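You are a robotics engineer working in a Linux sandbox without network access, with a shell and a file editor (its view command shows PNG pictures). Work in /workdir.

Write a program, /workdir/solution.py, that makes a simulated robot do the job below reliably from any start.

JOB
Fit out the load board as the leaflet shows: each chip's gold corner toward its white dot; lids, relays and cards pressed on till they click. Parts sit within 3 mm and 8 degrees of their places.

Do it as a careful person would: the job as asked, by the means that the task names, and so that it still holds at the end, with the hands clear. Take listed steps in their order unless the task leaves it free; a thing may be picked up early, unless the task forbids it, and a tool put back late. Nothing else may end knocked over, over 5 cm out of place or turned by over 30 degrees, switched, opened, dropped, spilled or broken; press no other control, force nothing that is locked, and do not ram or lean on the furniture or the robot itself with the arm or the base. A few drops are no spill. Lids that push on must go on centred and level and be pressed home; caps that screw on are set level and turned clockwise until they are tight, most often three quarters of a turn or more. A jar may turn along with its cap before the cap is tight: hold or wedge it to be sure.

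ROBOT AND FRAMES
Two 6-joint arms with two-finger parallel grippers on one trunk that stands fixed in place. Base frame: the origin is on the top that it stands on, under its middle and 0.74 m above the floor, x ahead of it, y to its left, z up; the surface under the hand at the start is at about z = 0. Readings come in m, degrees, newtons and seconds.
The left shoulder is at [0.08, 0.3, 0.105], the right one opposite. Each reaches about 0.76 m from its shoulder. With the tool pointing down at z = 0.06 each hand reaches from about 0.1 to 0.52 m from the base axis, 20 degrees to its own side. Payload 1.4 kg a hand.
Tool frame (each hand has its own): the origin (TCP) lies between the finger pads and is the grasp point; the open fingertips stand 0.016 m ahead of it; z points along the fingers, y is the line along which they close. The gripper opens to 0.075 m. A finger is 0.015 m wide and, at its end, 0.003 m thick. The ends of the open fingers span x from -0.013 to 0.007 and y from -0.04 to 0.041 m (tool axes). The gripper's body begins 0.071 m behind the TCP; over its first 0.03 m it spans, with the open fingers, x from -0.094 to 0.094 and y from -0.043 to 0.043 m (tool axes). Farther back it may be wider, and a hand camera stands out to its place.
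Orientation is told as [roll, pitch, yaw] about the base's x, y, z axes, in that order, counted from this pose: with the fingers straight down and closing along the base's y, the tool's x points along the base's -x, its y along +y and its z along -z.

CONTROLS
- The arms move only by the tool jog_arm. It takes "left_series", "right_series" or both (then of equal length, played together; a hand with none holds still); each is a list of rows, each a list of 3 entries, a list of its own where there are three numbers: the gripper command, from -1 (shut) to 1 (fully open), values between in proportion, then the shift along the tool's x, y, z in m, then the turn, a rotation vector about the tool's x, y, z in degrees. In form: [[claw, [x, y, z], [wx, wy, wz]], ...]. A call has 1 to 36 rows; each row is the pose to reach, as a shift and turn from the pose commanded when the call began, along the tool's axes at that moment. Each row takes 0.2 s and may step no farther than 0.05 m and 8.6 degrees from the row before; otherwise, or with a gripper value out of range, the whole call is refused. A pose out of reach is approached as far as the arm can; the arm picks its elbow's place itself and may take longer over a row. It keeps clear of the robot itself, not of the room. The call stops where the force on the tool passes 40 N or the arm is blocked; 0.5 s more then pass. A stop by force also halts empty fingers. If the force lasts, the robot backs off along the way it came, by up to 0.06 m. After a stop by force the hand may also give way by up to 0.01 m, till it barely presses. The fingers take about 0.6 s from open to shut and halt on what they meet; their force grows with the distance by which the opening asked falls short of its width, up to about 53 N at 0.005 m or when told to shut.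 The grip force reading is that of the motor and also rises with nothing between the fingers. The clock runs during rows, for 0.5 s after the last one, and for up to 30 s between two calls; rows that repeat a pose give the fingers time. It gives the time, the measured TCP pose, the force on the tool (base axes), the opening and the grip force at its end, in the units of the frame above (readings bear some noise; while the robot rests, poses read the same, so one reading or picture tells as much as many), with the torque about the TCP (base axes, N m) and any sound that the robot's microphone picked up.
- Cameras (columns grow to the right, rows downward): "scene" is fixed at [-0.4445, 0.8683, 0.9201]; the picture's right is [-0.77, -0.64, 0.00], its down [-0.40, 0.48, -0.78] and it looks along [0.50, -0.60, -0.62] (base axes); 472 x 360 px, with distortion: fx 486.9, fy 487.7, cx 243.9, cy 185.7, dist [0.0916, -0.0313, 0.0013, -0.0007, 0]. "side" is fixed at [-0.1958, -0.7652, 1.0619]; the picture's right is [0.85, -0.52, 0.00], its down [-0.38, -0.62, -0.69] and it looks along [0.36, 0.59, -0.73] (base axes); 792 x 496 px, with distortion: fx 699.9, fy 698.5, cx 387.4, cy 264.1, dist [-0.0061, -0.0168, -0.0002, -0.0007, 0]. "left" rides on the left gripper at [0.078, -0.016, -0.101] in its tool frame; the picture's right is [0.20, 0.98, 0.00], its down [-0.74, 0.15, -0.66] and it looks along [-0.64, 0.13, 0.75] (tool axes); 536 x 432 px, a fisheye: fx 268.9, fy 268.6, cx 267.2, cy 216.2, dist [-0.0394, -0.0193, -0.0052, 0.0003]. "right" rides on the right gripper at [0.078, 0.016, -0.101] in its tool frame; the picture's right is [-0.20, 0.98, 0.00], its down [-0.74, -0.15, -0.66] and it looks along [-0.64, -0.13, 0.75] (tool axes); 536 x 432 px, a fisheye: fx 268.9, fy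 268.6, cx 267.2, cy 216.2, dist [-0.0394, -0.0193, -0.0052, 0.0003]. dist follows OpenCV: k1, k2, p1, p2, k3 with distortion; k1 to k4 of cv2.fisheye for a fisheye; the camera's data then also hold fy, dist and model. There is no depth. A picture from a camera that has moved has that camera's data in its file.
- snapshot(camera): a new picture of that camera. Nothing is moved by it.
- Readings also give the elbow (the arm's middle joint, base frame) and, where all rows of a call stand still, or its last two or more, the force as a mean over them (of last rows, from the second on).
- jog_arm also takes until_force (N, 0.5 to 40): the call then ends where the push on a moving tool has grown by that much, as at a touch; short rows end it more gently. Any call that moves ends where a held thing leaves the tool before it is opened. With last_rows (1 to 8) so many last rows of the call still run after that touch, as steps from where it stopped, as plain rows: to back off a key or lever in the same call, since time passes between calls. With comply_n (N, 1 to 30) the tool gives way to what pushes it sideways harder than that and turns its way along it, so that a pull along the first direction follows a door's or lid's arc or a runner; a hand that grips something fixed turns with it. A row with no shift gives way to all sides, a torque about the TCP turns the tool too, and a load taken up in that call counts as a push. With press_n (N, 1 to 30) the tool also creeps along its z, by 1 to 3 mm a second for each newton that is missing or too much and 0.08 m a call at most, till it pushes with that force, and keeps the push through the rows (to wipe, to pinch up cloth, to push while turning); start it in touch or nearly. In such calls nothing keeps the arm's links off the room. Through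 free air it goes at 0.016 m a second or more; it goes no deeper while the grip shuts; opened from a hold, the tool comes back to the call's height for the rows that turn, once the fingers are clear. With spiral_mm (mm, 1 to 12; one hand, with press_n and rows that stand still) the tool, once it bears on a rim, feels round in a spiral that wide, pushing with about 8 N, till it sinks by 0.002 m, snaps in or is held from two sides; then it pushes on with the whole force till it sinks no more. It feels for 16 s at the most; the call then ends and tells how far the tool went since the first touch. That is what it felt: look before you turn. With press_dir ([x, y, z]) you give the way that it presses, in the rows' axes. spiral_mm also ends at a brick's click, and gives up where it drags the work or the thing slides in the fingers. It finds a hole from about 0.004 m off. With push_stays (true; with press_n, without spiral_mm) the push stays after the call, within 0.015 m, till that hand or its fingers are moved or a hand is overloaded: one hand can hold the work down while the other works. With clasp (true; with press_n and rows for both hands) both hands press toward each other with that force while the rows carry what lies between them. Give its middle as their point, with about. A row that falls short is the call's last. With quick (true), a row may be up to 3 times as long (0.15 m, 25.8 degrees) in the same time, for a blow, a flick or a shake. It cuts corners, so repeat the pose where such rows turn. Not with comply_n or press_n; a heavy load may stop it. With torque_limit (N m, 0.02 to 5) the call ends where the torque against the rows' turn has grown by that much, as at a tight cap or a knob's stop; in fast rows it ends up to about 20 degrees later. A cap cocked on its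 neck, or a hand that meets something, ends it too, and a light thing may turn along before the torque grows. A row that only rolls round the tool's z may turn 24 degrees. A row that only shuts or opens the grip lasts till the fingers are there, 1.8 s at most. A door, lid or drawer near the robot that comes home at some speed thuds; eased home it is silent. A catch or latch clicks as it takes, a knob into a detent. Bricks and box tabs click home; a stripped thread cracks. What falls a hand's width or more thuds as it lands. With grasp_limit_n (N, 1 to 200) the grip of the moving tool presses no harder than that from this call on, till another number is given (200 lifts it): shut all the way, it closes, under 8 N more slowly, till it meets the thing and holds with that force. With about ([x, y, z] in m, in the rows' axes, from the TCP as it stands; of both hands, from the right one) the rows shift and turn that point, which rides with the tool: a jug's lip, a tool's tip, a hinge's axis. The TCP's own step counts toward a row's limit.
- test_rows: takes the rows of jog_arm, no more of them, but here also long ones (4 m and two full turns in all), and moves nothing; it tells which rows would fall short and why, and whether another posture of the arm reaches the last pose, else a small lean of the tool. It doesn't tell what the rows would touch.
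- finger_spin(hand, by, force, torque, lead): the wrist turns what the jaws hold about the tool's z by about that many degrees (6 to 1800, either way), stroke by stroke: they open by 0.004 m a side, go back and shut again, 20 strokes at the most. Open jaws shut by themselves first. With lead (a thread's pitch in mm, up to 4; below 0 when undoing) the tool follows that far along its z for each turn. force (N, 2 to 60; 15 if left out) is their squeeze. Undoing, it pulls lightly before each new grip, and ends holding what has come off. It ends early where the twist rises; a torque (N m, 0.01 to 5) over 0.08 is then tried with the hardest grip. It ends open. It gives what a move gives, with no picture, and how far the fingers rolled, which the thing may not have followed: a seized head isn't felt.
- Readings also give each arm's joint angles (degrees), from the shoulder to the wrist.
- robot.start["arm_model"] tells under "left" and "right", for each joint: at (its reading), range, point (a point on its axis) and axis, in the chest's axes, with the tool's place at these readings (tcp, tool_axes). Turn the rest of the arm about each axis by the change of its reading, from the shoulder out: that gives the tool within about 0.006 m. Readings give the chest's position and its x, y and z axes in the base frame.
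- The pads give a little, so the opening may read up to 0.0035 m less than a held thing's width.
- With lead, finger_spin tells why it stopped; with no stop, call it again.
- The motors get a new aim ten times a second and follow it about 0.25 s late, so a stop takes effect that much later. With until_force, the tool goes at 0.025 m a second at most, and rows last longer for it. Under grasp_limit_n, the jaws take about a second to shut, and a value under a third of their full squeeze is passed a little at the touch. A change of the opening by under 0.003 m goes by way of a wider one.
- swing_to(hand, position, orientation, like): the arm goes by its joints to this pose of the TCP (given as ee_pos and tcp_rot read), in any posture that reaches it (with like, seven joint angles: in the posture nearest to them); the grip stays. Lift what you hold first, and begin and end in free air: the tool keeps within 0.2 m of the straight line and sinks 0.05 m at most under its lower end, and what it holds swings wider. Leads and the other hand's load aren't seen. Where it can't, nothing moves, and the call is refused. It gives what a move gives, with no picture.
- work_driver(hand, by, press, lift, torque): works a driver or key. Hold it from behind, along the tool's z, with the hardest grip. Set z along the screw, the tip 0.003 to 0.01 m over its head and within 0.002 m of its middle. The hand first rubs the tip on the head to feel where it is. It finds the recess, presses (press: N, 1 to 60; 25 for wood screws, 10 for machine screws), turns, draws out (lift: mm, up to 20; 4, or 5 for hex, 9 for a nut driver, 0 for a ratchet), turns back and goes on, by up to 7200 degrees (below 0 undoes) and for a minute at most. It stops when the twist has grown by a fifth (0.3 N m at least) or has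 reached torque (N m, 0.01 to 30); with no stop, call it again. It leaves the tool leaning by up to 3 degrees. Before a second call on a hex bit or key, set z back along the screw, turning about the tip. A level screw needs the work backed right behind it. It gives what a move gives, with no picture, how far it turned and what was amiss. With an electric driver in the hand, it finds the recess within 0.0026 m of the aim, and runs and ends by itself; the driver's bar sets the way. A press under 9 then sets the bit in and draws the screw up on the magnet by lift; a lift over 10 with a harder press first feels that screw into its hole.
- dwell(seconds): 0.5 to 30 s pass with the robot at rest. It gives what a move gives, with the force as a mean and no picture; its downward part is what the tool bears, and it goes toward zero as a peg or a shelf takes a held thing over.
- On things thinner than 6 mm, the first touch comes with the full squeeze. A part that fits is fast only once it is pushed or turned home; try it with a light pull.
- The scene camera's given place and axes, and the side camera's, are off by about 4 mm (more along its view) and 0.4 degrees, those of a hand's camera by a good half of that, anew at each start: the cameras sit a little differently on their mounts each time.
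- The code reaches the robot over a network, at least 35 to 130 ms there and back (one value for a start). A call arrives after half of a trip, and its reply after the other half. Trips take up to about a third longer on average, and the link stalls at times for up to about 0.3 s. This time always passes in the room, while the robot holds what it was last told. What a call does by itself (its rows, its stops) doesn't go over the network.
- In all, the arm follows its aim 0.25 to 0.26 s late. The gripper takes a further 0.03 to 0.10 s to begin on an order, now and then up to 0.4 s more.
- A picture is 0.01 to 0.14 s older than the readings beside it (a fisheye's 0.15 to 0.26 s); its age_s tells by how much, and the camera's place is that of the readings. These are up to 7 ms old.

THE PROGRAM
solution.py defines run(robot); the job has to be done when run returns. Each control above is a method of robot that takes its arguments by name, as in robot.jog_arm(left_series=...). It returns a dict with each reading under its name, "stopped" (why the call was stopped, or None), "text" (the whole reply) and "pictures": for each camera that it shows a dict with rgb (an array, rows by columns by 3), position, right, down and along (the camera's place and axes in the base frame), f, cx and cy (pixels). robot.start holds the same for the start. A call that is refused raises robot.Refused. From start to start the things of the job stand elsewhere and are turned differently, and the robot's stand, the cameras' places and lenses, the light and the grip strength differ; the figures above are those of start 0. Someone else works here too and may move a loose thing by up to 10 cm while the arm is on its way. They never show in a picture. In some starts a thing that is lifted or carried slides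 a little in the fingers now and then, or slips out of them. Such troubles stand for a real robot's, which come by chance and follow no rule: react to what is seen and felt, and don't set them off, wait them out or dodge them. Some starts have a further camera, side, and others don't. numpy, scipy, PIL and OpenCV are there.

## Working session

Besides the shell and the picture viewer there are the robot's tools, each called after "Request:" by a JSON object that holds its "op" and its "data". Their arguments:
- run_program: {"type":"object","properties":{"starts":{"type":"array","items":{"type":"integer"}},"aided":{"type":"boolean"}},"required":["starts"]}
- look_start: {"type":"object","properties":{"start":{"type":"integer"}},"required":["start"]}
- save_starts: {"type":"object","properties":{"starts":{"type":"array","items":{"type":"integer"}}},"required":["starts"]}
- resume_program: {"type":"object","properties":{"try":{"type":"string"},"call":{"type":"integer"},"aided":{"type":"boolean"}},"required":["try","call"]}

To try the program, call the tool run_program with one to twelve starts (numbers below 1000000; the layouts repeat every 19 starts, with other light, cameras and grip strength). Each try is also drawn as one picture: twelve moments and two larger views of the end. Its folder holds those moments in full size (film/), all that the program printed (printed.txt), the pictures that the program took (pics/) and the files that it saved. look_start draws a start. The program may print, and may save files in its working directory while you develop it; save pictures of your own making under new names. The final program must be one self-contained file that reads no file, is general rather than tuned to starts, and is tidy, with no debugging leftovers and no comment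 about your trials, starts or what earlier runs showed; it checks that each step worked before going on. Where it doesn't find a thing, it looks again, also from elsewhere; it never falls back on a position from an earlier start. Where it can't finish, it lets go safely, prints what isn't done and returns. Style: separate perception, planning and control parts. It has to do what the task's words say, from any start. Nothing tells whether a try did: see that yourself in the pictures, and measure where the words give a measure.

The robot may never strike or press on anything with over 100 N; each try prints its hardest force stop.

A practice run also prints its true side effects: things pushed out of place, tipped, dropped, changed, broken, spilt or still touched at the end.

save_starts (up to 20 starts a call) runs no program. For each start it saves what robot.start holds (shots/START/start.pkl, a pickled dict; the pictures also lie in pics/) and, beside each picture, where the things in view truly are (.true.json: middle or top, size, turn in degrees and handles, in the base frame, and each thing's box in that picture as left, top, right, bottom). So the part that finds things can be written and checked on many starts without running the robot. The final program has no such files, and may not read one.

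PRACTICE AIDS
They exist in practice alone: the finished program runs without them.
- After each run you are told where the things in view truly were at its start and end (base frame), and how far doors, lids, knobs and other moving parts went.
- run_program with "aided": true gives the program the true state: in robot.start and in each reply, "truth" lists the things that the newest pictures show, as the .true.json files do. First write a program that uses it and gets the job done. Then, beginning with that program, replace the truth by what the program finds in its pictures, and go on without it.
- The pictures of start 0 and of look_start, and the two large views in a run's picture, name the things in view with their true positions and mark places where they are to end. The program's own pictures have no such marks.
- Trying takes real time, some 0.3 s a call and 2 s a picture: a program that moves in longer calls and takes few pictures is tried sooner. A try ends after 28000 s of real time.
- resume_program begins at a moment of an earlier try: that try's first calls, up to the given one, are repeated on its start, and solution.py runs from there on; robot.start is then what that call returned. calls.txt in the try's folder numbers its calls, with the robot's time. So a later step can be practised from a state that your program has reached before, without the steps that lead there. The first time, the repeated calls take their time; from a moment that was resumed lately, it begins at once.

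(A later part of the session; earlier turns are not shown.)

```bash
cd /workdir; cat src/g_finder.py src/h_terrain.py src/i_motion.py
```

```text
from f_search import *


# ======================================================================================================================
# Perception: finding the board, the tray and the parts
# ======================================================================================================================

MAP_STEP = 4
MAP_CELLS = lattice(np.arange(-80, 760, MAP_STEP), np.arange(-800, 1000, MAP_STEP), [0]).reshape(210, 450, 3)
SIGHT = 560.0
GOOD_MATCH, FAIR_MATCH = 1.9, 1.55

Match = namedtuple("Match", "quality pose")
NO_MATCH = Match(0.0, None)


def fit_fingers(views, mount):
    """Fits the open fingers in several pictures of one hand, with the tool at the origin."""
    fixed = [copy.copy(view) for view in views]
    for view in fixed:
        view.locate(np.eye(4), mount)
        view.zones &= 1
    return refine(fixed, FINGERS, np.eye(4), Prior(np.eye(4), mount, (3, 3, 4, 0.2, 0.2, 0.2)),
                  reaches=(14, 9, 6, 4, 2.5, 2))


def colour_map(views, colour, height):
    """How much the table's cells show a colour at a height, over all pictures."""
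    total, weights = np.zeros(MAP_CELLS.shape[:2]), np.zeros(MAP_CELLS.shape[:2])
    for view in views:
        distances = norm(MAP_CELLS - view.eye)
        near = distances < SIGHT
        pixels = view.project(MAP_CELLS[near] + (0, 0, height))
        weight = (view.zone_at(pixels) == 0) * (SIGHT / distances[near]) ** 2
        total[near] += weight * likeness(view, colour, lookup(view.rgb, pixels))
        weights[near] += weight
    return total / np.maximum(weights, 1)


def blob_spots(colours, size_x, size_y, count, allowed=True):
    """The spots where a patch of about this size stands out most from what is round it."""
    inner, outer = (tuple(int(factor * size / MAP_STEP) | 1 for size in (size_y, size_x)) for factor in (1, 2))
    response = cv2.GaussianBlur(cv2.blur(colours, inner) - 0.8 * cv2.blur(colours, outer), (0, 0), 1) * allowed
    peaks = np.argwhere((response == cv2.dilate(response, np.ones(inner[::-1], np.uint8))) & (response > 0.1))
    peaks = peaks[np.argsort(-response[tuple(peaks.T)])[:count]]
    return MAP_CELLS[tuple(peaks.T)]


def best_views(views, point, radius, count):
    """The pictures that show most of a spot from nearest by."""
    spots = point + flat_offsets(radius, radius / 2)
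    ranked = sorted(((view.shows(spots).mean() ** 2 / norm(point - view.eye) ** 2, index)
                     for index, view in enumerate(views)), reverse=True)
    return [views[index] for worth, index in ranked[:count] if worth > max(0.15 * ranked[0][0], 0.25 / SIGHT ** 2)]


def sight_board(view, guess, doubt, others=()):
    """Fits the board in one picture; doubt says how far off it may appear. Gives None unless the fit is good."""
    starts = [guess]
    if doubt > 4:
        places = [guess @ turn_z(turn) @ turn_x(roll) @ turn_y(lean) for turn, roll, lean in
                  lattice(np.arange(-7.5, 7.6, 2.5), (-3, 0, 3), (-3, 0, 3)) * min(1, doubt / 30)]
        rough = search([view], BOARD_FACE, "green", places, flat_offsets(doubt, doubt / 12), blur=2.5, keep=4)
        starts = [place for _, place in rough]
    prior = Prior(guess, guess, (20, 20, 20, 4, 4, 4))
    fit = max((refine([view], BOARD, place, prior, others, reaches=(5, 3.5, 2.5, 2)) for place in starts),
              key=lambda fit: fit.support)
    return fit if fit.support > 0.58 and fit.count > 120 else None


def judge(views, shape, colour, place, spread, others=(), held=False):
    """Refines a rough pose, which may be off by about the spread in the world's axes, and rates the result."""
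    prior = Prior(place, pose(position=apply(place, shape.middle())), spread)
    return rate(views, shape, colour, refine(views, shape, place, prior, others, held), others, held)


def rate(views, shape, colour, fit, others=(), held=False):
    score = search(views, shape, colour, [fit.pose], np.zeros((1, 3)), others, held)[0][0]
    return Match((score + fit.support) * min(1, fit.count / 40), fit.pose)


def better(*matches):
    return max(matches, key=lambda match: match.quality, default=NO_MATCH)


def find_tray(views, board):
    """The tray lies near the board; its pockets tell its front from its back."""
    near_board = norm(MAP_CELLS - board[:3, 3]) < 420
    best = NO_MATCH
    for spot in blob_spots(colour_map(views, "grey", TRAY_TOP), 170, 150, 3, near_board):
        seen_in = best_views(views, spot, 80, 3)
        if seen_in:
            places = [pose(position=spot) @ turn_z(heading) for heading in range(-45, 46, 3)]
            rough = search(seen_in, TRAY, "grey", places, flat_offsets(36, 3), blur=2.0)[0][1]
            best = better(best, *[judge(seen_in, TRAY, "grey", rough @ turn_z(heading), (5, 5, 1, 0.4, 0.4, 3))
                                  for heading in (0, 180)])
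    return best


def lying_poses(kind, lies, spot, floor):
    """The poses in which a part may lie at a spot, coarsely."""
    for lie in lies:
        upright = abs(lie[2, 2]) > 0.99
        headings = [0] if upright and kind.symmetry == ROUND else range(0, 360 // kind.symmetry if upright else 360, 12)
        for heading in headings:
            yield resting(kind, turn_z(heading) @ lie, spot[0], spot[1], floor)


def nearby_poses(kind, place, turns, leans=(0,), rises=(0,)):
    middle = apply(place, kind.shape.middle())
    return [shift(z=rise) @ turned_about(place, middle, turn_z(turn) @ turn_x(roll) @ turn_y(lean))
            for turn, roll, lean, rise in lattice(turns, leans, leans, rises)]


def track(kind, views, place, reach, others=()):
    """Finds a part again near where it was."""
    turns = (0,) if kind.symmetry == ROUND else (-8, -4, 0, 4, 8)
    rough = search(views, kind.shape, kind.colour, nearby_poses(kind, place, turns), flat_offsets(reach, reach / 6), others)
    flat = max(abs(place[2, :3] @ lie[2, :3]) for lie in kind.lies) > cos(2.5)
    spread = (4, 4, 1, 0.7, 0.7, 4) if flat else (4, 4, 2, 4, 4, 4)
    return judge(views, kind.shape, kind.colour, rough[0][1], spread, others)


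def find_at(kind, views, spot, floor, others=(), thorough=False):
    """The likeliest pose of a part near a spot; a thorough search also tries the rarer ways to lie."""
    views = best_views(views, spot + (0, 0, floor + 10), kind.shape.radius(), 3)
    if not views:
        return NO_MATCH
    lies = kind.lies if thorough else kind.lies[:3 if "relay" in kind.name else 1]
    rough = search(views, kind.shape, kind.colour, list(lying_poses(kind, lies, spot, floor)), flat_offsets(14, 2),
                   others, blur=1.8, keep=5 if thorough else 3)
    return better(*[track(kind, views, place, 3, others) for score, place in rough if score > max(0.4, 0.8 * rough[0][0])])


def find_leaning(kind, views, match, others=()):
    """Tries whether a part that fits badly when flat is propped up on something."""
    views = best_views(views, apply(match.pose, kind.shape.middle()), kind.shape.radius(), 3)
    for lean, rises, reach in ((16, (3, 9), 12), (6, (-2, 2), 5)):
        if views and match.quality < GOOD_MATCH + 0.3:
            places = nearby_poses(kind, match.pose, (-lean * 0.7, 0, lean * 0.7), (-lean, 0, lean), rises)
            rough = search(views, kind.shape, kind.colour, places, flat_offsets(reach, reach / 5), others,
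                           blur=1.3 + lean / 20, keep=5)
            best = better(*[judge(views, kind.shape, kind.colour, place, (5, 5, 4, 8, 8, 8), others) for _, place in rough])
            match = best if best.quality > match.quality + 0.05 else match
    return match


def find_on_tray(kind, views, tray, others=()):
    """Looks for parts in their own places on the tray."""
    matches = []
    for home in kind.homes:
        seen_in = best_views(views, apply(tray @ home, kind.shape.middle()), kind.shape.radius(), 3)
        if seen_in:
            places = [tray @ shift(z=rise) @ home for rise in ((0,) if kind is CHIP else (-2, 0, 2))]
            score, place = search(seen_in, kind.shape, kind.colour, places, flat_offsets(3, 1), others)[0]
            if score > 0.35:
                matches.append(judge(seen_in, kind.shape, kind.colour, place, (2, 2, 1.5, 1.5, 1.5, 3), others))
    return matches


def inside(shape, place, points, margin=0.0):
    """Which points lie over or under the shape."""
    local = apply(invert(place), points)[..., :2]
    return (abs(local - shape.middle()[:2]) < np.ptp(shape.vertices(), axis=0)[:2] / 2 + margin).all(-1)


def find_parts(kind, views, board, tray, count, others=(), thorough=False):
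    """The best matches for loose parts of a kind, at most count of them and none where one of the others is."""
    height = apply(resting(kind, kind.lies[0], 0, 0), kind.shape.vertices())[:, 2].max() * 0.65
    size = 1.15 * kind.shape.radius()
    allowed = thorough | ~inside(BOARD, board, MAP_CELLS)
    matches = [] if tray is None else find_on_tray(kind, views, tray, others)
    if sum(match.quality > GOOD_MATCH for match in matches) < count:
        for spot in blob_spots(colour_map(views, kind.colour, height), size, size, count + 7, allowed):
            on_tray = tray is not None and inside(TRAY, tray, spot, -6)
            floor = BOARD_TOP if inside(BOARD, board, spot, -6) else TRAY_TOP if on_tray else 0.0
            match = find_at(kind, views, spot, floor, others, thorough)
            propped = inside(BOARD, board, spot, 40) or tray is not None and inside(TRAY, tray, spot, 40)
            if match.quality > 0.8 and propped and (thorough or "card" in kind.name):
                match = find_leaning(kind, views, match, others)
            matches.append(match)
    chosen, taken = [], [apply(place, shape.middle()) for shape, place in others if shape is kind.shape]
    for match in sorted(matches, key=lambda match: -match.quality):
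        if len(chosen) < count and match.pose is not None:
            middle = apply(match.pose, kind.shape.middle())
            if all(norm(middle - other) > 0.75 * kind.shape.radius() for other in taken):
                chosen.append(match)
                taken.append(middle)
    return chosen
from g_finder import *


# ======================================================================================================================
# Perception: what is in the way
# ======================================================================================================================

HULL_LEVELS = np.array([2.0, 8, 15, 24, 34, 46, 60, 75])
UNKNOWN_HEIGHT = 85.0
LEAFLET_SLOPE, LEAFLET_BEHIND_BOARD = 1.9, 150.0


def silhouette(view, things, grow):
    """A mask of the pixels that the given things cover."""
    mask = np.zeros(view.zones.shape, np.uint8)
    for shape, place in things:
        for corners in shape.corners:
            around = np.vstack([corners, (corners[:, None] + corners[None, ::3]).reshape(-1, 3) / 2])
            pixels = view.project(apply(place, around))
            if (norm(pixels - view.centre) < IMAGE_CIRCLE).any():
                cv2.fillConvexPoly(mask, cv2.convexHull(pixels.round().astype(np.int32)), 1)
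    return cv2.dilate(mask, np.ones((2 * grow + 1,) * 2, np.uint8))


class Surroundings:
    """Carves out the room over the table: a point seen against the bare table is free."""

    def __init__(self):
        self.free = np.zeros((len(HULL_LEVELS), *MAP_CELLS.shape[:2]), np.uint8)
        self.taken = np.zeros_like(self.free)

    def add(self, view, known):
        table = likeness(view, "table", cv2.GaussianBlur(view.rgb, (0, 0), 0.8)) > 0.5
        usable = view.zones == 0
        verdict = np.where(usable & table, 1, np.where(usable & (silhouette(view, known, 3) == 0), 2, 0)).astype(np.uint8)
        near = norm(MAP_CELLS - view.eye) < 620
        for level, height in enumerate(HULL_LEVELS):
            seen = lookup(verdict, view.project(MAP_CELLS[near] + (0, 0, height)), cv2.INTER_NEAREST)
            self.free[level][near] += (seen == 1) & (self.free[level][near] < 250)
            self.taken[level][near] += (seen == 2) & (self.taken[level][near] < 250)

    def bare(self):
        """The cells that are known to be bare table."""
        return self.free[0] > self.taken[0]

    def heights(self, board):
        blocked = self.taken > 4.0 * self.free
        heights = np.where(blocked.all(0), UNKNOWN_HEIGHT, np.r_[0, HULL_LEVELS[1:]][blocked.argmin(0)])
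        heights *= cv2.morphologyEx(blocked[0].astype(np.uint8), cv2.MORPH_OPEN, np.ones((2, 2), np.uint8))
        rows, columns = np.nonzero(cv2.erode(self.bare().astype(np.uint8), np.ones((5, 5), np.uint8)))
        on_table = np.zeros(heights.shape, bool)
        on_table[max(0, rows.min() - 1):, max(0, columns.min() - 1):columns.max() + 2] = True
        behind = MAP_CELLS[..., 0] > board[0, 3] + LEAFLET_BEHIND_BOARD
        paper = ((self.taken[0] > self.free[0]) & behind & on_table).astype(np.uint8)
        paper = cv2.morphologyEx(paper, cv2.MORPH_OPEN, np.ones((9, 9), np.uint8))
        paper = cv2.dilate(paper, np.ones((1, 3), np.uint8))
        depth = np.cumsum(np.maximum.accumulate(paper, 0), 0) * MAP_STEP
        return np.where(depth > 0, LEAFLET_SLOPE * depth, heights * on_table)


def assumed_heights():
    """A cautious guess at the surroundings, before they have been seen."""
    return np.maximum(70.0, LEAFLET_SLOPE * (MAP_CELLS[..., 0] - 430))


class Terrain:
    """The height of everything on the table, in cells of a millimetre."""

    def __init__(self, heights, things):
        size = np.array(heights.shape[::-1]) * MAP_STEP
        self.origin = MAP_CELLS[0, 0, :2] - (MAP_STEP - 1) / 2
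        self.maps = {0: cv2.resize((4 * heights).astype(np.int16), tuple(size), interpolation=cv2.INTER_NEAREST)}
        solids = [apply(place, corners) for shape, place in things for corners in shape.corners]
        drawn = np.zeros_like(self.maps[0])
        for corners in sorted(solids, key=lambda corners: corners[:, 2].max()):
            outline = cv2.convexHull((8 * (corners[:, :2] - self.origin)[:, ::-1]).round().astype(np.int32))
            cv2.fillConvexPoly(drawn, outline, int(4 * corners[:, 2].max()), shift=3)
        np.maximum(self.maps[0], drawn, out=self.maps[0])

    def height(self, points, margin=0):
        """The greatest height within a margin of each point."""
        if margin not in self.maps:
            self.maps[margin] = cv2.dilate(self.maps[0], np.ones((2 * margin + 1,) * 2, np.uint8))
        cells = np.clip((points[..., :2] - self.origin + 0.5).astype(int), 0, np.array(self.maps[0].shape) - 1)
        return self.maps[margin][cells[..., 0], cells[..., 1]] / 4

    def clearance(self, points, margin):
        return (points[:, 2] - self.height(points, margin)).min()
from h_terrain import *


# ======================================================================================================================
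# Planning: collision checks and ways through free air
# ======================================================================================================================

FINGER_LEVELS = np.array([16, 13, 10, 6, 2, -4, -12, -20, -30, -40, -50, -60, -70.0])
FINGER_BACKS = np.interp(-FINGER_LEVELS, (-16, -11.7, 25, 55, 70), (-8.5, -10.5, -42, -92, -94))
FINGER_THICKNESSES = np.interp(-FINGER_LEVELS, (-16, 12, 49, 70), (3, 7.6, 23, 26))
FINGER_SKIN = np.array([(x, y, z) for z, back, thickness in zip(FINGER_LEVELS, FINGER_BACKS, FINGER_THICKNESSES)
                        for x in np.linspace(back, 6.5, 6 if z > 0 else 9) for y in (0.8, thickness)])
HAND_SKIN = np.vstack([
    lattice(np.linspace(-94, 8, 7), np.linspace(-43, 43, 6), (-71, -100)),
    lattice((-76, -44, -12), (-32, 0, 32), (-125, -150)),
    lattice((60, 78, 96), (-34, -17, 0, 17, 34), (-84, -118)),
    lattice((20, 40), (-16, 16), (-120,)),
])
BALL = unit(np.vstack([np.eye(3), -np.eye(3), lattice((-1, 1), (-1, 1), (-1, 1))]))
POST_RADIUS, PEDESTAL_RADIUS, LINK_RADIUS = 30.0, 52.0, 38.0


def finger_skin(opening):
    return np.vstack([finger_points(FINGER_SKIN, side, opening) for side in (-1, 1)])


def arm_skin(hand, joints):
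    """Points on the wrist's motors and the forearm."""
    _, elbow, forearm_end, wrist = arm_points(hand, joints)
    outward = (turn_z(joints[0]) @ turn_y(sum(joints[1:4]) - 180))[:3, 0]
    middles = np.array([wrist, wrist + 55 * outward, forearm_end, (forearm_end + elbow) / 2])
    return (middles[:, None] + 42 * BALL).reshape(-1, 3)


def distance_to_segment(points, start, end):
    share = np.clip((points - start) @ (end - start) / np.sum((end - start) ** 2), 0, 1)
    return norm(points - start - share[:, None] * (end - start))


def robot_clearance(hand, joints, hand_points, arm_points_):
    """How far the hand and the forearm keep from the post, the arms' pedestals and the hand's own upper arm."""
    everything = np.vstack([hand_points, arm_points_])
    gaps = [norm(everything[:, :2]).min() - POST_RADIUS,
            distance_to_segment(hand_points, *arm_points(hand, joints)[:2]).min() - LINK_RADIUS]
    for owner in SIDES:
        base, top = arm_base(owner), 130 if owner == hand else 400
        gaps.append(distance_to_segment(hand_points if owner == hand else everything, base * (1, 1, 0),
                                        np.r_[base[:2], top]).min() - PEDESTAL_RADIUS)
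    return min(gaps)


class Space:
    """Tells where one hand may go."""

    def __init__(self, hand, calibration, terrain):
        self.hand, self.calibration, self.terrain = hand, calibration, terrain

    def joints(self, tool):
        return self.calibration.joints(self.hand, tool)

    def tool(self, joints):
        return self.calibration.tool(self.hand, joints)

    def bulk_clearance(self, joints, tool, opening):
        """The room left round everything but the fingers' ends."""
        fingers = finger_skin(opening)
        hand_points = apply(tool, np.vstack([HAND_SKIN, fingers[fingers[:, 2] < -25]]))
        links = arm_skin(self.hand, joints)
        return min(self.terrain.clearance(hand_points, 5) - 3, self.terrain.clearance(links, 12) - 3,
                   robot_clearance(self.hand, joints, hand_points, links))

    def travel_clearance(self, joints, opening, load):
        tool = self.tool(joints)
        ends = apply(tool, np.vstack([finger_skin(opening), load]))
        return min(self.bulk_clearance(joints, tool, opening) - 5, self.terrain.clearance(ends, 12) - 12,
                   robot_clearance(self.hand, joints, ends[::7], ends[:1]) - 5)

    def raised(self, joints, height, radius=np.inf):
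        """A posture like this one with the TCP that high, and the wrist no farther out than the radius."""
        tool = forward_kinematics(self.hand, joints)
        outward = turn_z(joints[0])[:3, 0]
        excess = max(0, (arm_points(self.hand, joints)[3] - arm_base(self.hand)) @ outward - radius)
        for pull in np.arange(excess, excess + 200, 10):
            higher = inverse_kinematics(self.hand, shift(z=max(0, height - tool[2, 3])) @ pose(position=-pull * outward) @ tool)
            if higher[2] > JOINT_LOW[2] + 6:
                break
        return np.clip(higher, JOINT_LOW, JOINT_HIGH)

    def route(self, start, goal, opening, load=np.zeros((0, 3))):
        """The postures along the lowest clear way between two postures, or along the clearest if none is clear."""
        slack = [min(0, self.travel_clearance(joints, opening, load)) for joints in (start, goal)]
        ends = [forward_kinematics(self.hand, joints)[:3, 3] for joints in (start, goal)]
        best, best_clearance = None, -np.inf
        for height, radius in [(0, np.inf), *lattice((85, 105, 130, 160, 200), (np.inf, 330, 250))]:
            corners = [start, self.raised(start, height, radius), self.raised(goal, height, radius), goal]
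            way = postures_between(self.hand, corners)
            clearance = np.inf
            for joints in way:
                spot = forward_kinematics(self.hand, joints)[:3, 3]
                allowance = min([0] + [room - 1 for room, end in zip(slack, ends) if norm((spot - end)[:2]) < 14])
                clearance = min(clearance, self.travel_clearance(joints, opening, load) - allowance)
                if clearance <= best_clearance:
                    break
            if clearance > best_clearance:
                best, best_clearance = way, clearance
            if clearance >= 0:
                break
        return best, best_clearance


def postures_between(hand, corners, step=22.0, turn=6.5):
    """Straight runs of the joints from corner to corner, cut into small steps."""
    way = []
    for start, end in zip(corners, corners[1:]):
        tools = [forward_kinematics(hand, start + share * (end - start)) for share in np.linspace(0, 1, 7)]
        length = max(max(norm(a[:3, 3] - b[:3, 3]) / step, angle_between(a, b) / turn) for a, b in zip(tools, tools[1:]))
        way += [start + share * (end - start) for share in np.linspace(0, 1, int(np.ceil(6 * length - 1e-3)) + 1)[1:]]
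    return way or [corners[-1]]


def parked_joints(hand):
    return np.array([55.0 * SIDES[hand], -5, 103, 60, 0, 0])


def viewpoints(hand):
    """Postures from which a hand's camera overlooks the table."""
    for swing, (shoulder, elbow, pitch), roll, spin in itertools.product(
            range(-100, 101, 20), ((-18, 107, 80), (-15, 92, 78), (2, 92, 80), (5, 76, 76), (22, 72, 78)),
            (-20, 0, 20), (-75, -35, 0, 35, 75)):
        yield np.array([swing, shoulder, elbow, pitch, roll, spin], float)
```

```bash
cd /workdir; cat src/k_arm.py src/l_survey.py; cat dev/rec.py dev/viz.py dev/base.py dev/models.py
```

```text
from j_grasps import *


# ======================================================================================================================
# Control: one arm
# ======================================================================================================================

JOINT_FRICTION = np.array([0.13, 0.5, 0.44, 0.22, 0.3, 0.24])
JOINT_PLAY = 0.1


class Stopped(Exception):
    """A move ended early."""


def read_tool(reply, hand):
    rotation = Rotation.from_euler("xyz", reply[hand + "_tcp_rot"], degrees=True).as_matrix() @ TOOL_DOWN
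    return pose(rotation, 1000 * np.array(reply[hand + "_ee_pos"]))


def read_mount(reply, hand):
    picture = reply["pictures"][hand]
    axes = Rotation.from_matrix(np.array([picture["right"], picture["down"], picture["along"]]).T).as_matrix()
    return invert(read_tool(reply, hand)) @ pose(axes, 1000 * np.array(picture["position"]))


class Lag:
    """Learns by how much each joint trails its command: by a bias, and by its friction the way that it last went."""

    def __init__(self):
        self.state = np.c_[np.zeros(6), JOINT_FRICTION]
        self.covariance = np.tile(np.diag([0.3 ** 2, 0.06 ** 2]), (6, 1, 1))

    def expected(self, directions):
        return self.state[:, 0] + self.state[:, 1] * directions

    def forget(self, spread):
        self.covariance[:, 0, 0] += spread ** 2

    def learn(self, lags, directions):
        for joint in np.flatnonzero(directions):
            row = np.array([1, directions[joint]])
            gain = self.covariance[joint] @ row / (row @ self.covariance[joint] @ row + 0.06 ** 2)
            self.state[joint] += gain * (lags[joint] - row @ self.state[joint])
            self.covariance[joint] -= np.outer(gain, row @ self.covariance[joint]) - np.diag([0, 0.005 ** 2])


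class Arm:
    """Moves one arm to true poses, making up for its errors and its friction."""

    def __init__(self, robot, hand, calibration):
        self.robot, self.hand, self.calibration = robot, hand, calibration
        self.reply, self.lag = robot.start, Lag()
        self.readings = inverse_kinematics(hand, read_tool(robot.start, hand))
        self.command, self.swing_side = self.readings.copy(), 0.0
        self.opening_asked, self.table_colour, self.sounds = FULL_OPENING, TABLE_RGB, ""

    @property
    def tool(self):
        return self.calibration.tool(self.hand, self.readings, self.swing_side)

    @property
    def joints(self):
        """The readings, with the first joint's play taken out."""
        return self.readings - np.eye(6)[0] * JOINT_PLAY * self.swing_side

    @property
    def opening(self):
        return 1000 * self.reply[self.hand + "_width"]

    def _take(self, reply):
        readings = inverse_kinematics(self.hand, read_tool(reply, self.hand))
        self.swing_side = np.clip(self.swing_side + (readings[0] - self.readings[0]) / JOINT_PLAY, -1, 1)
        self.reply, self.readings = reply, readings
        self.sounds += reply["text"]

    def send(self, commands, **options):
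        """Plays joint commands as rows; tells whether all of them ran."""
        commands = [posture for pair in zip([self.command] + commands, commands)
                    for posture in postures_between(self.hand, pair, 46, 8.2)]
        claw = float(np.clip(2 * self.opening_asked / FULL_OPENING - 1, -1, 1))
        for first in range(0, len(commands), 36):
            back = invert(forward_kinematics(self.hand, self.command))
            twists = [to_twist(back @ forward_kinematics(self.hand, joints)) for joints in commands[first:first + 36]]
            rows = [[claw, (twist[:3] / 1000).tolist(), np.degrees(twist[3:]).tolist()] for twist in twists]
            self._take(self.robot.jog_arm(**{self.hand + "_series": rows}, **options))
            self.command = commands[first:first + 36][-1]
            if self.reply["stopped"]:
                self.command = self.readings.copy()
                self.lag.forget(0.5)
                return False
        return True

    def follow(self, way, free=True, **options):
        """Takes the joints through a list of postures, leading each by the lag to be expected."""
        start, previous, command = self.readings, self.joints, self.command
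        commands, directions, runs = [], np.zeros(6), np.zeros(6)
        for joints in way:
            moving = abs(joints - previous) > 0.03
            heading = np.where(moving, np.sign(joints - previous), directions)
            runs = np.where(heading == directions, runs, 0) + abs(joints - previous) * moving
            directions, previous = heading, np.where(moving, joints, previous)
            ahead = joints + self.lag.expected(directions) + np.eye(6)[0] * JOINT_PLAY * directions
            command = np.where(directions != 0, ahead, command)
            commands.append(command)
        if not self.send(commands + [command], **options):
            raise Stopped(self.reply["stopped"])
        if free:
            self.lag.forget(0.02 + 0.006 * norm(self.readings - start))
            self.lag.learn(self.command - self.readings, directions * ((runs > 0.4) | (abs(self.readings - start) > 0.1)))

    def straight(self, *tools, step=12.0, **options):
        """Moves the tool in straight lines through true poses."""
        way = []
        for start, end in zip((self.tool, *tools), tools):
            count = int(max(norm(end[:3, 3] - start[:3, 3]) / step, angle_between(start, end) / 5)) + 1
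            way += [self.calibration.joints(self.hand, blend(start, end, share)) for share in np.linspace(0, 1, count + 1)[1:]]
        self.follow([np.clip(joints, JOINT_LOW - 1, JOINT_HIGH + 1) for joints in way], **options)

    def settle(self, tool, tolerance, tries=2):
        """Corrects what is left of an error after a move."""
        for _ in range(tries):
            if norm(self.tool[:3, 3] - tool[:3, 3]) > tolerance:
                self.straight(tool)

    def set_opening(self, opening, **options):
        self.opening_asked = opening
        self.send([self.command] * 2, **options)

    def look(self):
        picture = self.robot.snapshot(camera=self.hand)["pictures"][self.hand]
        view = self.calibration.locate(View(picture, self.hand, self.readings, self.swing_side, self.opening))
        colour = table_colour(view)
        view.table_colour = self.table_colour = self.table_colour if colour is None else colour
        return view
from k_arm import *


# ======================================================================================================================
# Control: the survey of the table
# ======================================================================================================================

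class Unfinished(Exception):
    """The job, or a step of it, cannot be done."""


class Part:
    """A part that has been found."""

    def __init__(self, kind, place):
        self.kind, self.pose = kind, place

    @property
    def middle(self):
        return apply(self.pose, self.kind.shape.middle())


class Cell:
    """Both arms and what is known of the table."""

    def __init__(self, robot):
        self.calibration = Calibration({hand: read_mount(robot.start, hand) for hand in SIDES})
        self.arms = {hand: Arm(robot, hand, self.calibration) for hand in SIDES}
        self.surroundings, self.heights = Surroundings(), assumed_heights()
        self.tray, self.loose, self.seated = None, [], {}
        self.working = set(SIDES)

    @property
    def board(self):
        return self.calibration.board

    def seated_things(self, board=None):
        return [(step.kind.shape, (self.board if board is None else board) @ step.seat) for step in self.seated.values()]

    def things(self, without=None):
        """The shapes and poses of all that is known to be on the table."""
        things = [(shape, place) for shape, place in ((BOARD, self.board), (TRAY, self.tray)) if place is not None]
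        return things + self.seated_things() + [(part.kind.shape, part.pose) for part in self.loose if part is not without]

    def spaces(self, without=None):
        terrain = Terrain(self.heights, self.things(without))
        return {hand: Space(hand, self.calibration, terrain) for hand in SIDES}

    def travel(self, hand, joints, load=np.zeros((0, 3)), without=None):
        """Takes an arm to a posture through free air, after parking the other."""
        spaces = self.spaces(without)
        for other in self.working - {hand}:
            self._travel(spaces[other], parked_joints(other))
        self.working = {hand}
        self._travel(spaces[hand], joints, load)

    def _travel(self, space, joints, load=np.zeros((0, 3))):
        arm = self.arms[space.hand]
        way, clearance = space.route(arm.joints, joints, max(arm.opening, arm.opening_asked), load)
        if clearance < -12:
            raise Stopped("no clear way")
        arm.follow(way)

    def look_from(self, hand, joints):
        self.travel(hand, joints)
        return self.arms[hand].look()

    def park(self):
        for hand in sorted(self.working):
            self._travel(self.spaces()[hand], parked_joints(hand))
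        self.working = set()


class Survey:
    """Calibrates the arms on the board and looks over the table."""

    def __init__(self, cell):
        self.cell, self.calibration, self.views = cell, cell.calibration, []
        spaces = cell.spaces()
        self.viewpoints = {hand: [joints for joints in viewpoints(hand)
                                  if spaces[hand].travel_clearance(joints, FULL_OPENING, np.zeros((0, 3))) > 5]
                           for hand in SIDES}

    def take(self, hand, joints):
        self.views.append(self.cell.look_from(hand, joints))
        return self.views[-1]

    def relocate(self):
        for view in self.views:
            self.calibration.locate(view)

    def imagined(self, hand, joints):
        """A view as it would be from a posture, without its picture."""
        view = copy.copy(next(view for view in self.views if view.hand == hand))
        view.camera = self.calibration.tool(hand, joints) @ self.calibration.mount(hand)
        view.to_camera = invert(view.camera)
        return view

    def find_board(self):
        for swing in (20, -15, 50):
            for hand, side in SIDES.items():
                self.take(hand, np.array([-side * swing, -15, 92, 78, 0, 0.0]))
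            spots = blob_spots(colour_map(self.views, "green", BOARD_TOP), 124, 250, 1, MAP_CELLS[..., 0] < 400)
            if len(spots) and any(view.shows(spots[0] + flat_offsets(120, 30)).mean() > 0.6 for view in self.views):
                self.calibration.board = shift(*spots[0][:2], BOARD_TOP)
                return
        raise Unfinished("the board was not found")

    def doubt(self, view):
        """How far from its expected place the board may appear in a view."""
        twists = self.calibration.camera_jacobian(view.hand, view.joints)[1]
        moves = (adjoint(invert(self.cell.board)) @ twists)[:3]
        return float(np.clip(2.5 * np.sqrt(np.trace(moves @ self.calibration.covariance[view.hand] @ moves.T)), 0, 70))

    def sight(self, view):
        self.calibration.locate(view)
        known = any(sighting.hand == view.hand for sighting in self.calibration.sightings)
        fit = sight_board(view, self.cell.board, 15 if known else 70)
        if fit is not None:
            self.calibration.add_board(view, fit)

    def calibration_postures(self, hand, count):
        """The postures with the board well in sight that tell most about the arm's errors."""
        spots = apply(self.cell.board, lattice(np.linspace(-60, 60, 4), np.linspace(-120, 120, 7), [0]))
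        options = []
        for joints in self.viewpoints[hand]:
            view = self.imagined(hand, joints)
            distance = norm(view.eye - self.cell.board[:3, 3])
            if distance < 470 and view.shows(spots).mean() > 0.7:
                camera, twists = self.calibration.camera_jacobian(hand, joints)
                noise = POSE_NOISE * max(1, distance / 260) ** 2
                options.append((joints, (adjoint(invert(camera)) @ twists) / noise[:, None]))
        information, chosen = np.diag(ERROR_SPREADS ** -2), []
        for _ in range(min(count, len(options))):
            gains = [np.linalg.slogdet(information + rows.T @ rows)[1] for _, rows in options]
            joints, rows = options.pop(int(np.argmax(gains)))
            information += rows.T @ rows
            chosen.append(joints)
        return chosen

    def covering_postures(self, wanted, count):
        """Postures that add most to the sight of the wanted spots, as pairs of hand and joints."""
        def worth(view):
            return view.shows(wanted) * np.clip((340 / norm(wanted - view.eye)) ** 2 - 0.25, 0, 1)

        options = [(hand, joints) for hand in SIDES for joints in self.viewpoints[hand] if joints[4] == 0]
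        worths = np.array([worth(self.imagined(*option)) for option in options])
        cover, chosen = sum((worth(view) for view in self.views), np.zeros(len(wanted))), []
        while len(chosen) < count:
            gains = (np.exp(-1.5 * cover) * (1 - np.exp(-1.5 * worths))).mean(1)
            if gains.max() < 0.006:
                break
            chosen.append(options[gains.argmax()])
            cover += worths[gains.argmax()]
            worths[gains.argmax()] = 0
        return chosen

    def in_turn(self, hand, postures):
        """The postures in an order that keeps the way short."""
        postures, here = list(postures), self.cell.arms[hand].joints
        while postures:
            here = postures.pop(int(np.argmin([norm((joints - here) * (2, 1, 1, 1, 1, 1)) for joints in postures])))
            yield here

    def calibrate(self):
        for hand in reversed(SIDES):
            for joints in self.in_turn(hand, self.calibration_postures(hand, 6)):
                self.sight(self.take(hand, joints))
            self.relocate()
        if not self.calibration.sightings:
            raise Unfinished("the board was not found")

    def overlook(self, wanted, count):
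        chosen = self.covering_postures(wanted, count)
        for hand in sorted(SIDES, key=lambda hand: hand not in self.cell.working):
            for joints in self.in_turn(hand, [joints for owner, joints in chosen if owner == hand]):
                self.take(hand, joints)

    def work_area(self):
        spots = lattice(np.arange(10, 620, 25), np.arange(-560, 561, 25) + self.cell.board[1, 3], [0])
        return spots[np.min([norm(spots - arm_base(hand)) for hand in SIDES], 0) < 660]

    def run(self):
        self.find_board()
        self.calibrate()
        self.overlook(self.work_area(), 16)
        for hand in SIDES:
            own = [view for view in self.views if view.hand == hand]
            self.calibration.add_fingers(hand, fit_fingers(own[:8], self.calibration.mount(hand)))
        self.relocate()
import pickle,cv2,numpy as np,copy,os
def save_views(name,views,extra):
    vs=[]
    for v in views:
        v=copy.copy(v);v.rgb=cv2.imencode('.png',v.rgb)[1];v.zones=None;vs.append(v)
    pickle.dump((vs,extra),open(name,'wb'))
def load_views(name):
    vs,extra=pickle.load(open(name,'rb'))
    for v in vs:
        v.rgb=cv2.imdecode(v.rgb,1);t=v.tool;v.locate(t,np.linalg.inv(t)@v.camera)
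    return vs,extra
from base import *
def crop(p,uv,fov=26,n=400,up=None):
    z=ray(p,np.array(uv,float));u=np.array([0,-1.,0]) if up is None else up
    x=np.cross(u,z);x/=np.linalg.norm(x);y=np.cross(z,x)
    g=(np.arange(n)-n/2+.5)/(n/2)*np.tan(np.radians(fov/2))
    X=z+g[None,:,None]*x+g[:,None,None]*y
    m=proj(p,X).astype(np.float32)
    return cv2.remap(p['rgb'][:,:,::-1].copy(),m[...,0],m[...,1],cv2.INTER_CUBIC)
def sheet(ims,cols,name,gamma=1.0):
    h=max(i.shape[0] for i in ims);w=max(i.shape[1] for i in ims)
    rows=(len(ims)+cols-1)//cols;S=np.zeros((rows*h,cols*w,3),np.uint8)
    for k,i in enumerate(ims): S[k//cols*h:k//cols*h+i.shape[0],k%cols*w:k%cols*w+i.shape[1]]=i
    if gamma!=1: S=(255*(S/255.)**gamma).astype(np.uint8)
    cv2.imwrite('/workdir/v/'+name+'.png',S)
def log(run): return pickle.load(open(f'/workdir/runs/{run}/log.pkl','rb'))
def ortho(p,C,x0,x1,y0,y1,z,res=0.0002):
    # image: up=+x, left=+y
    xs=np.arange(x1,x0,-res);ys=np.arange(y1,y0,-res)
    X=np.stack(np.broadcast_arrays(xs[:,None],ys[None,:],z),-1)
    m=proj(p,app(inv(C),X)).astype(np.float32)
    return cv2.remap(p['rgb'][:,:,::-1].copy(),m[...,0],m[...,1],cv2.INTER_CUBIC)
def grid(im,x1,y1,res,step=0.02):
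    im=im.copy()
    for k in range(-50,50):
        v=int(round((x1-k*step)/res));u=int(round((y1-k*step)/res))
        if 0<=v<im.shape[0]: cv2.line(im,(0,v),(12,v),(0,0,255));cv2.putText(im,'%d'%round(k*step*1000),(14,v+4),0,.4,(0,255,255))
        if 0<=u<im.shape[1]: cv2.line(im,(u,0),(u,12),(0,0,255));cv2.putText(im,'%d'%round(k*step*1000),(u-10,24),0,.4,(0,255,255))
    return im
import numpy as np, cv2, pickle, json
from scipy.spatial.transform import Rotation as Rot
R0=np.diag([-1.,1,-1])
def rot(rpy): return Rot.from_euler('xyz',rpy,degrees=True).as_matrix()@R0
def rpy(R): return Rot.from_matrix(R@R0).as_euler('xyz',degrees=True)
def T_(R=np.eye(3),p=(0,0,0)):
    T=np.eye(4);T[:3,:3]=R;T[:3,3]=p;return T
def rv(v): return cv2.Rodrigues(np.asarray(v,float))[0]
def logR(R): return Rot.from_matrix(R).as_rotvec()
def inv(T): return T_(T[:3,:3].T,-T[:3,:3].T@T[:3,3])
def Rz(d): return rv([0,0,np.radians(d)])
def Ry(d): return rv([0,np.radians(d),0])
def Rx(d): return rv([np.radians(d),0,0])
def app(T,P): return np.asarray(P)@T[:3,:3].T+T[:3,3]
def camT(p):
    R=np.array([p['right'],p['down'],p['along']]).T
    u,s,vt=np.linalg.svd(R)
    return T_(u@vt,p['position'])
def proj(p,X):
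    X=np.asarray(X,float);d=p['dist']
    if p['model']=='fisheye':
        r=np.hypot(X[...,0],X[...,1])+1e-12;th=np.arctan2(r,X[...,2]);t2=th*th
        s=th*(1+t2*(d[0]+t2*(d[1]+t2*(d[2]+t2*d[3]))))/r
        x,y=X[...,0]*s,X[...,1]*s
    else:
        a,b=X[...,0]/X[...,2],X[...,1]/X[...,2];r2=a*a+b*b
        k=1+r2*(d[0]+r2*(d[1]+r2*d[4]))
        x=a*k+2*d[2]*a*b+d[3]*(r2+2*a*a);y=b*k+d[2]*(r2+2*b*b)+2*d[3]*a*b
    return np.stack([p['f']*x+p['cx'],p['fy']*y+p['cy']],-1)
def ray(p,uv):
    uv=np.asarray(uv,float);d=p['dist']
    x=(uv[...,0]-p['cx'])/p['f'];y=(uv[...,1]-p['cy'])/p['fy']
    if p['model']=='fisheye':
        r=np.hypot(x,y)+1e-12;th=r.copy()
        for _ in range(10):
            t2=th*th;th=r/(1+t2*(d[0]+t2*(d[1]+t2*(d[2]+t2*d[3]))))
        return np.stack([np.sin(th)*x/r,np.sin(th)*y/r,np.cos(th)],-1)
    a,b=x.copy(),y.copy()
    for _ in range(10):
        r2=a*a+b*b;k=1+r2*(d[0]+r2*(d[1]+r2*d[4]))
        a,b=(x-2*d[2]*a*b-d[3]*(r2+2*a*a))/k,(y-d[2]*(r2+2*b*b)-2*d[3]*a*b)/k
    v=np.stack([a,b,np.ones_like(a)],-1);return v/np.linalg.norm(v,axis=-1,keepdims=True)
def fk(m,q,chest=(0,0,0.105)):
    T=np.eye(4)
    for i in range(7):
        a=np.array(m['axis'][i]);
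        if not a.any(): continue
        R=rv(a/np.linalg.norm(a)*np.radians(q[i]-m['at'][i]));p=np.array(m['point'][i])
        T=T@T_(R,p-R@p)
    return T_(p=chest)@T@T_(np.array(m['tool_axes']).T,m['tcp'])
def tool(r,h): return T_(rot(r[h+'_tcp_rot']),r[h+'_ee_pos'])
def start(s): return pickle.load(open(f'/workdir/shots/{s}/start.pkl','rb'))
def truth(s,c='side'): return json.load(open(f'/workdir/shots/{s}/pics/000_{c}.true.json'))['things']
from cal_old import *
def O(q): return type('o',(),q)
def board(q):
    g=O(q);S=Shape(3.0)
    S.solid(0,0,g.pw,g.pl,g.fz,0);S.rectangle(0,0,0,g.pw,g.pl);S.box(0,0,g.fw,g.fl,g.fb,g.fz)
    for s in(-1,1):
        S.rectangle(g.sx,s*g.sy,0,g.pad,g.pad);S.circle(g.dx,s*g.sy+g.dy,0,g.dr);S.rectangle(g.sx,s*g.sy,0,g.ow,g.ol,True)
        for t in(-1,1): S.cylinder(g.px,s*g.py+t*g.pp,g.pr,0,g.ph)
        for k in(g.k1,g.k2):
            S.box(g.kx,s*k,g.kw,g.kl,0,g.kh);S.rectangle(g.kx,s*k,g.kh,g.kiw,g.kil)
        S.box(g.jx,s*g.jy,g.jl,g.jw,0,g.jh);S.rectangle(g.jx,s*g.jy,g.jh,g.jil,g.jiw)
    return S
def block(q):
    g=O(q);S=Shape(1.8);S.box(0,0,g.w,g.l,g.z0,g.h);S.box(0,0,g.b,g.b,g.h,g.bh)
    for s in(-1,1): S.circle(0,s*g.hy,g.h,g.hr)
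    return S
def lid(q):
    g=O(q);S=Shape(1.8);S.box(0,0,g.w,g.l,g.z0,g.h);S.circle(0,0,g.h,g.r)
    for s in(-1,1): S.circle(0,s*g.hy,g.h,g.hr)
    return S
def nest(q):
    g=O(q);S=Shape(1.8);L,W=g.l/2,g.w/2;S.solid(0,0,g.w,g.l,0,g.f);S.rectangle(0,0,g.z0,g.w,g.l);S.rectangle(0,0,g.f,g.win,g.win)
    for s in(-1,1):
        S.circle(0,s*g.hy,g.h,g.hr);S.solid(0,s*(L+g.p)/2,g.w,L-g.p,0,g.h)
        o=[(W,L),(W,g.c),(g.p,g.c),(g.p,g.p),(-g.p,g.p),(-g.p,g.c),(-W,g.c),(-W,L)]
        S.loop([(x,s*y,g.h) for x,y in [(W,L),(W,g.c),(g.pt,g.c),(g.pt,g.pt),(-g.pt,g.pt),(-g.pt,g.c),(-W,g.c),(-W,L)]])
        for k in range(1,6): S.line((o[k][0],s*o[k][1],g.f),(o[k+1][0],s*o[k+1][1],g.f))
        S.line((s*W,-g.c,g.f),(s*W,g.c,g.f))
        for t in(-1,1):
            S.solid(t*(g.p+W)/2,s*(g.c+L)/2,W-g.p,L-g.c,0,g.h);S.line((t*W,s*L,0),(t*W,s*L,g.h))
            for x in(W,g.p): S.line((t*x,s*g.c,g.f),(t*x,s*g.c,g.h))
    return S
def chip(q):
    g=O(q);S=Shape(1.5);S.solid(0,0,g.l,g.l,0,g.s);S.rectangle(0,0,0,g.l,g.l);S.solid(0,0,g.m,g.m,g.s,g.h);S.rectangle(0,0,g.h,g.m,g.m);S.rectangle(g.lx,g.ly,g.h,g.lw,g.lh)
    S.loop([(-g.t0,g.t0,g.h),(g.t1,g.t0,g.h),(-g.t0,-g.t1,g.h)])
    return S
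def sink(q):
    g=O(q);S=Shape(1.5);S.cylinder(0,0,g.r,g.z,g.h);S.cylinder(0,0,g.sr,0,g.z)
    return S
def relay(q):
    g=O(q);S=Shape(1.5);S.box(0,0,g.w,g.l,g.z,g.h);S.box(0,0,g.pw,g.pl,0,g.z)
    return S
def card(q):
    g=O(q);S=Shape(1.8);S.box(0,0,g.l,g.hw,g.hz,g.h);S.box(0,0,g.pl,g.t,0,g.hz)
    for s in(-1,1):
        for t in(-1,1): S.box(t*g.cy,s*(g.t/2+g.ct/2),g.cw,g.ct,g.cz-g.ch/2,g.cz+g.ch/2)
    return S
P=dict(board=(board,'',dict(pw=123.5,pl=249.5,fw=133.8,fl=261.8,fz=-4.1,fb=-14.5,sx=-26,sy=44,pad=22,ow=44.6,ol=58.8,dx=-54,dy=25.2,dr=3.1,kx=40.1,k1=19,k2=57,kw=18,kl=22.9,kh=8.1,kiw=8.6,kil=14.9,jx=0,jy=108,jw=12,jl=68,jh=11.3,jiw=2.9,jil=56.8,px=-26,py=44,pp=22,pr=2.4,ph=30),0),
 block=(block,'contact block',dict(z0=.1,l=56,w=42,h=9.8,b=19.75,bh=16.2,hy=22,hr=2.8),17),
 lid=(lid,'socket lid',dict(z0=.3,l=56,w=42,h=8.7,r=9.27,hy=22,hr=2.8),9),
 nest=(nest,'chip nest',dict(z0=.2,pt=15.3,l=56,w=42,h=12.8,f=3.5,win=21.7,p=14,c=10.5,hy=22,hr=2.8),13),
 chip=(chip,'set-up chip',dict(l=27,m=25.7,s=1.5,h=5,lx=4,ly=-1.4,lw=8.5,lh=19.5,t0=12.8,t1=-1),5),
 sink=(sink,'heat sink',dict(r=16,h=28,z=12,sr=8.5),28),
 relay=(relay,'relay',dict(l=21,w=16,h=30,z=8,pl=14,pw=8),30),
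 card=(card,'card',dict(l=56,pl=56,h=47,hz=36.6,hw=10.2,t=1.6,ct=1.5,cy=12,cw=13,ch=11.5,cz=22),47))
def fingers(w=75):
    S=Shape(3.0)
    for s in(-1,1):
        f=lambda p:finger_points(p,s,w)
        S.line(f(TIP_INNER),f(TIP_OUTER));S.line(f(TIP_OUTER),f(KNUCKLE));S.line(f(KNUCKLE),f(FINGER_SHOULDER));S.line(f(TIP_BACK),f(FINGER_BACK));S.line(f(TIP_INNER),f((6.07,3.01,-53.6)))
    return S
def draw(v,S,T,z=3,box=400,others=(),held=False):
    pts=visible_edges(v,S,T,others,held);u=v.project(apply(T,pts[0]));c=v.project(apply(T,S.middle()))
    A=np.array([[z,0,box/2-z*c[0]],[0,z,box/2-z*c[1]]]);im=cv2.warpAffine(v.rgb[:,:,::-1].copy(),A,(box,box),flags=cv2.INTER_CUBIC);im=(255*(im/255.)**.7).astype(np.uint8)
    if len(u)>3:
        e=find_edges(v,T,pts,2)
        for q,r in zip(u,abs(e.offsets).min(1)): cv2.circle(im,tuple(np.round((A@[*q,1])*8).astype(int)),7,(0,255,0) if r<.7 else (0,0,255),-1,cv2.LINE_AA,3)
    return np.ascontiguousarray(im[::-1,::-1])
```

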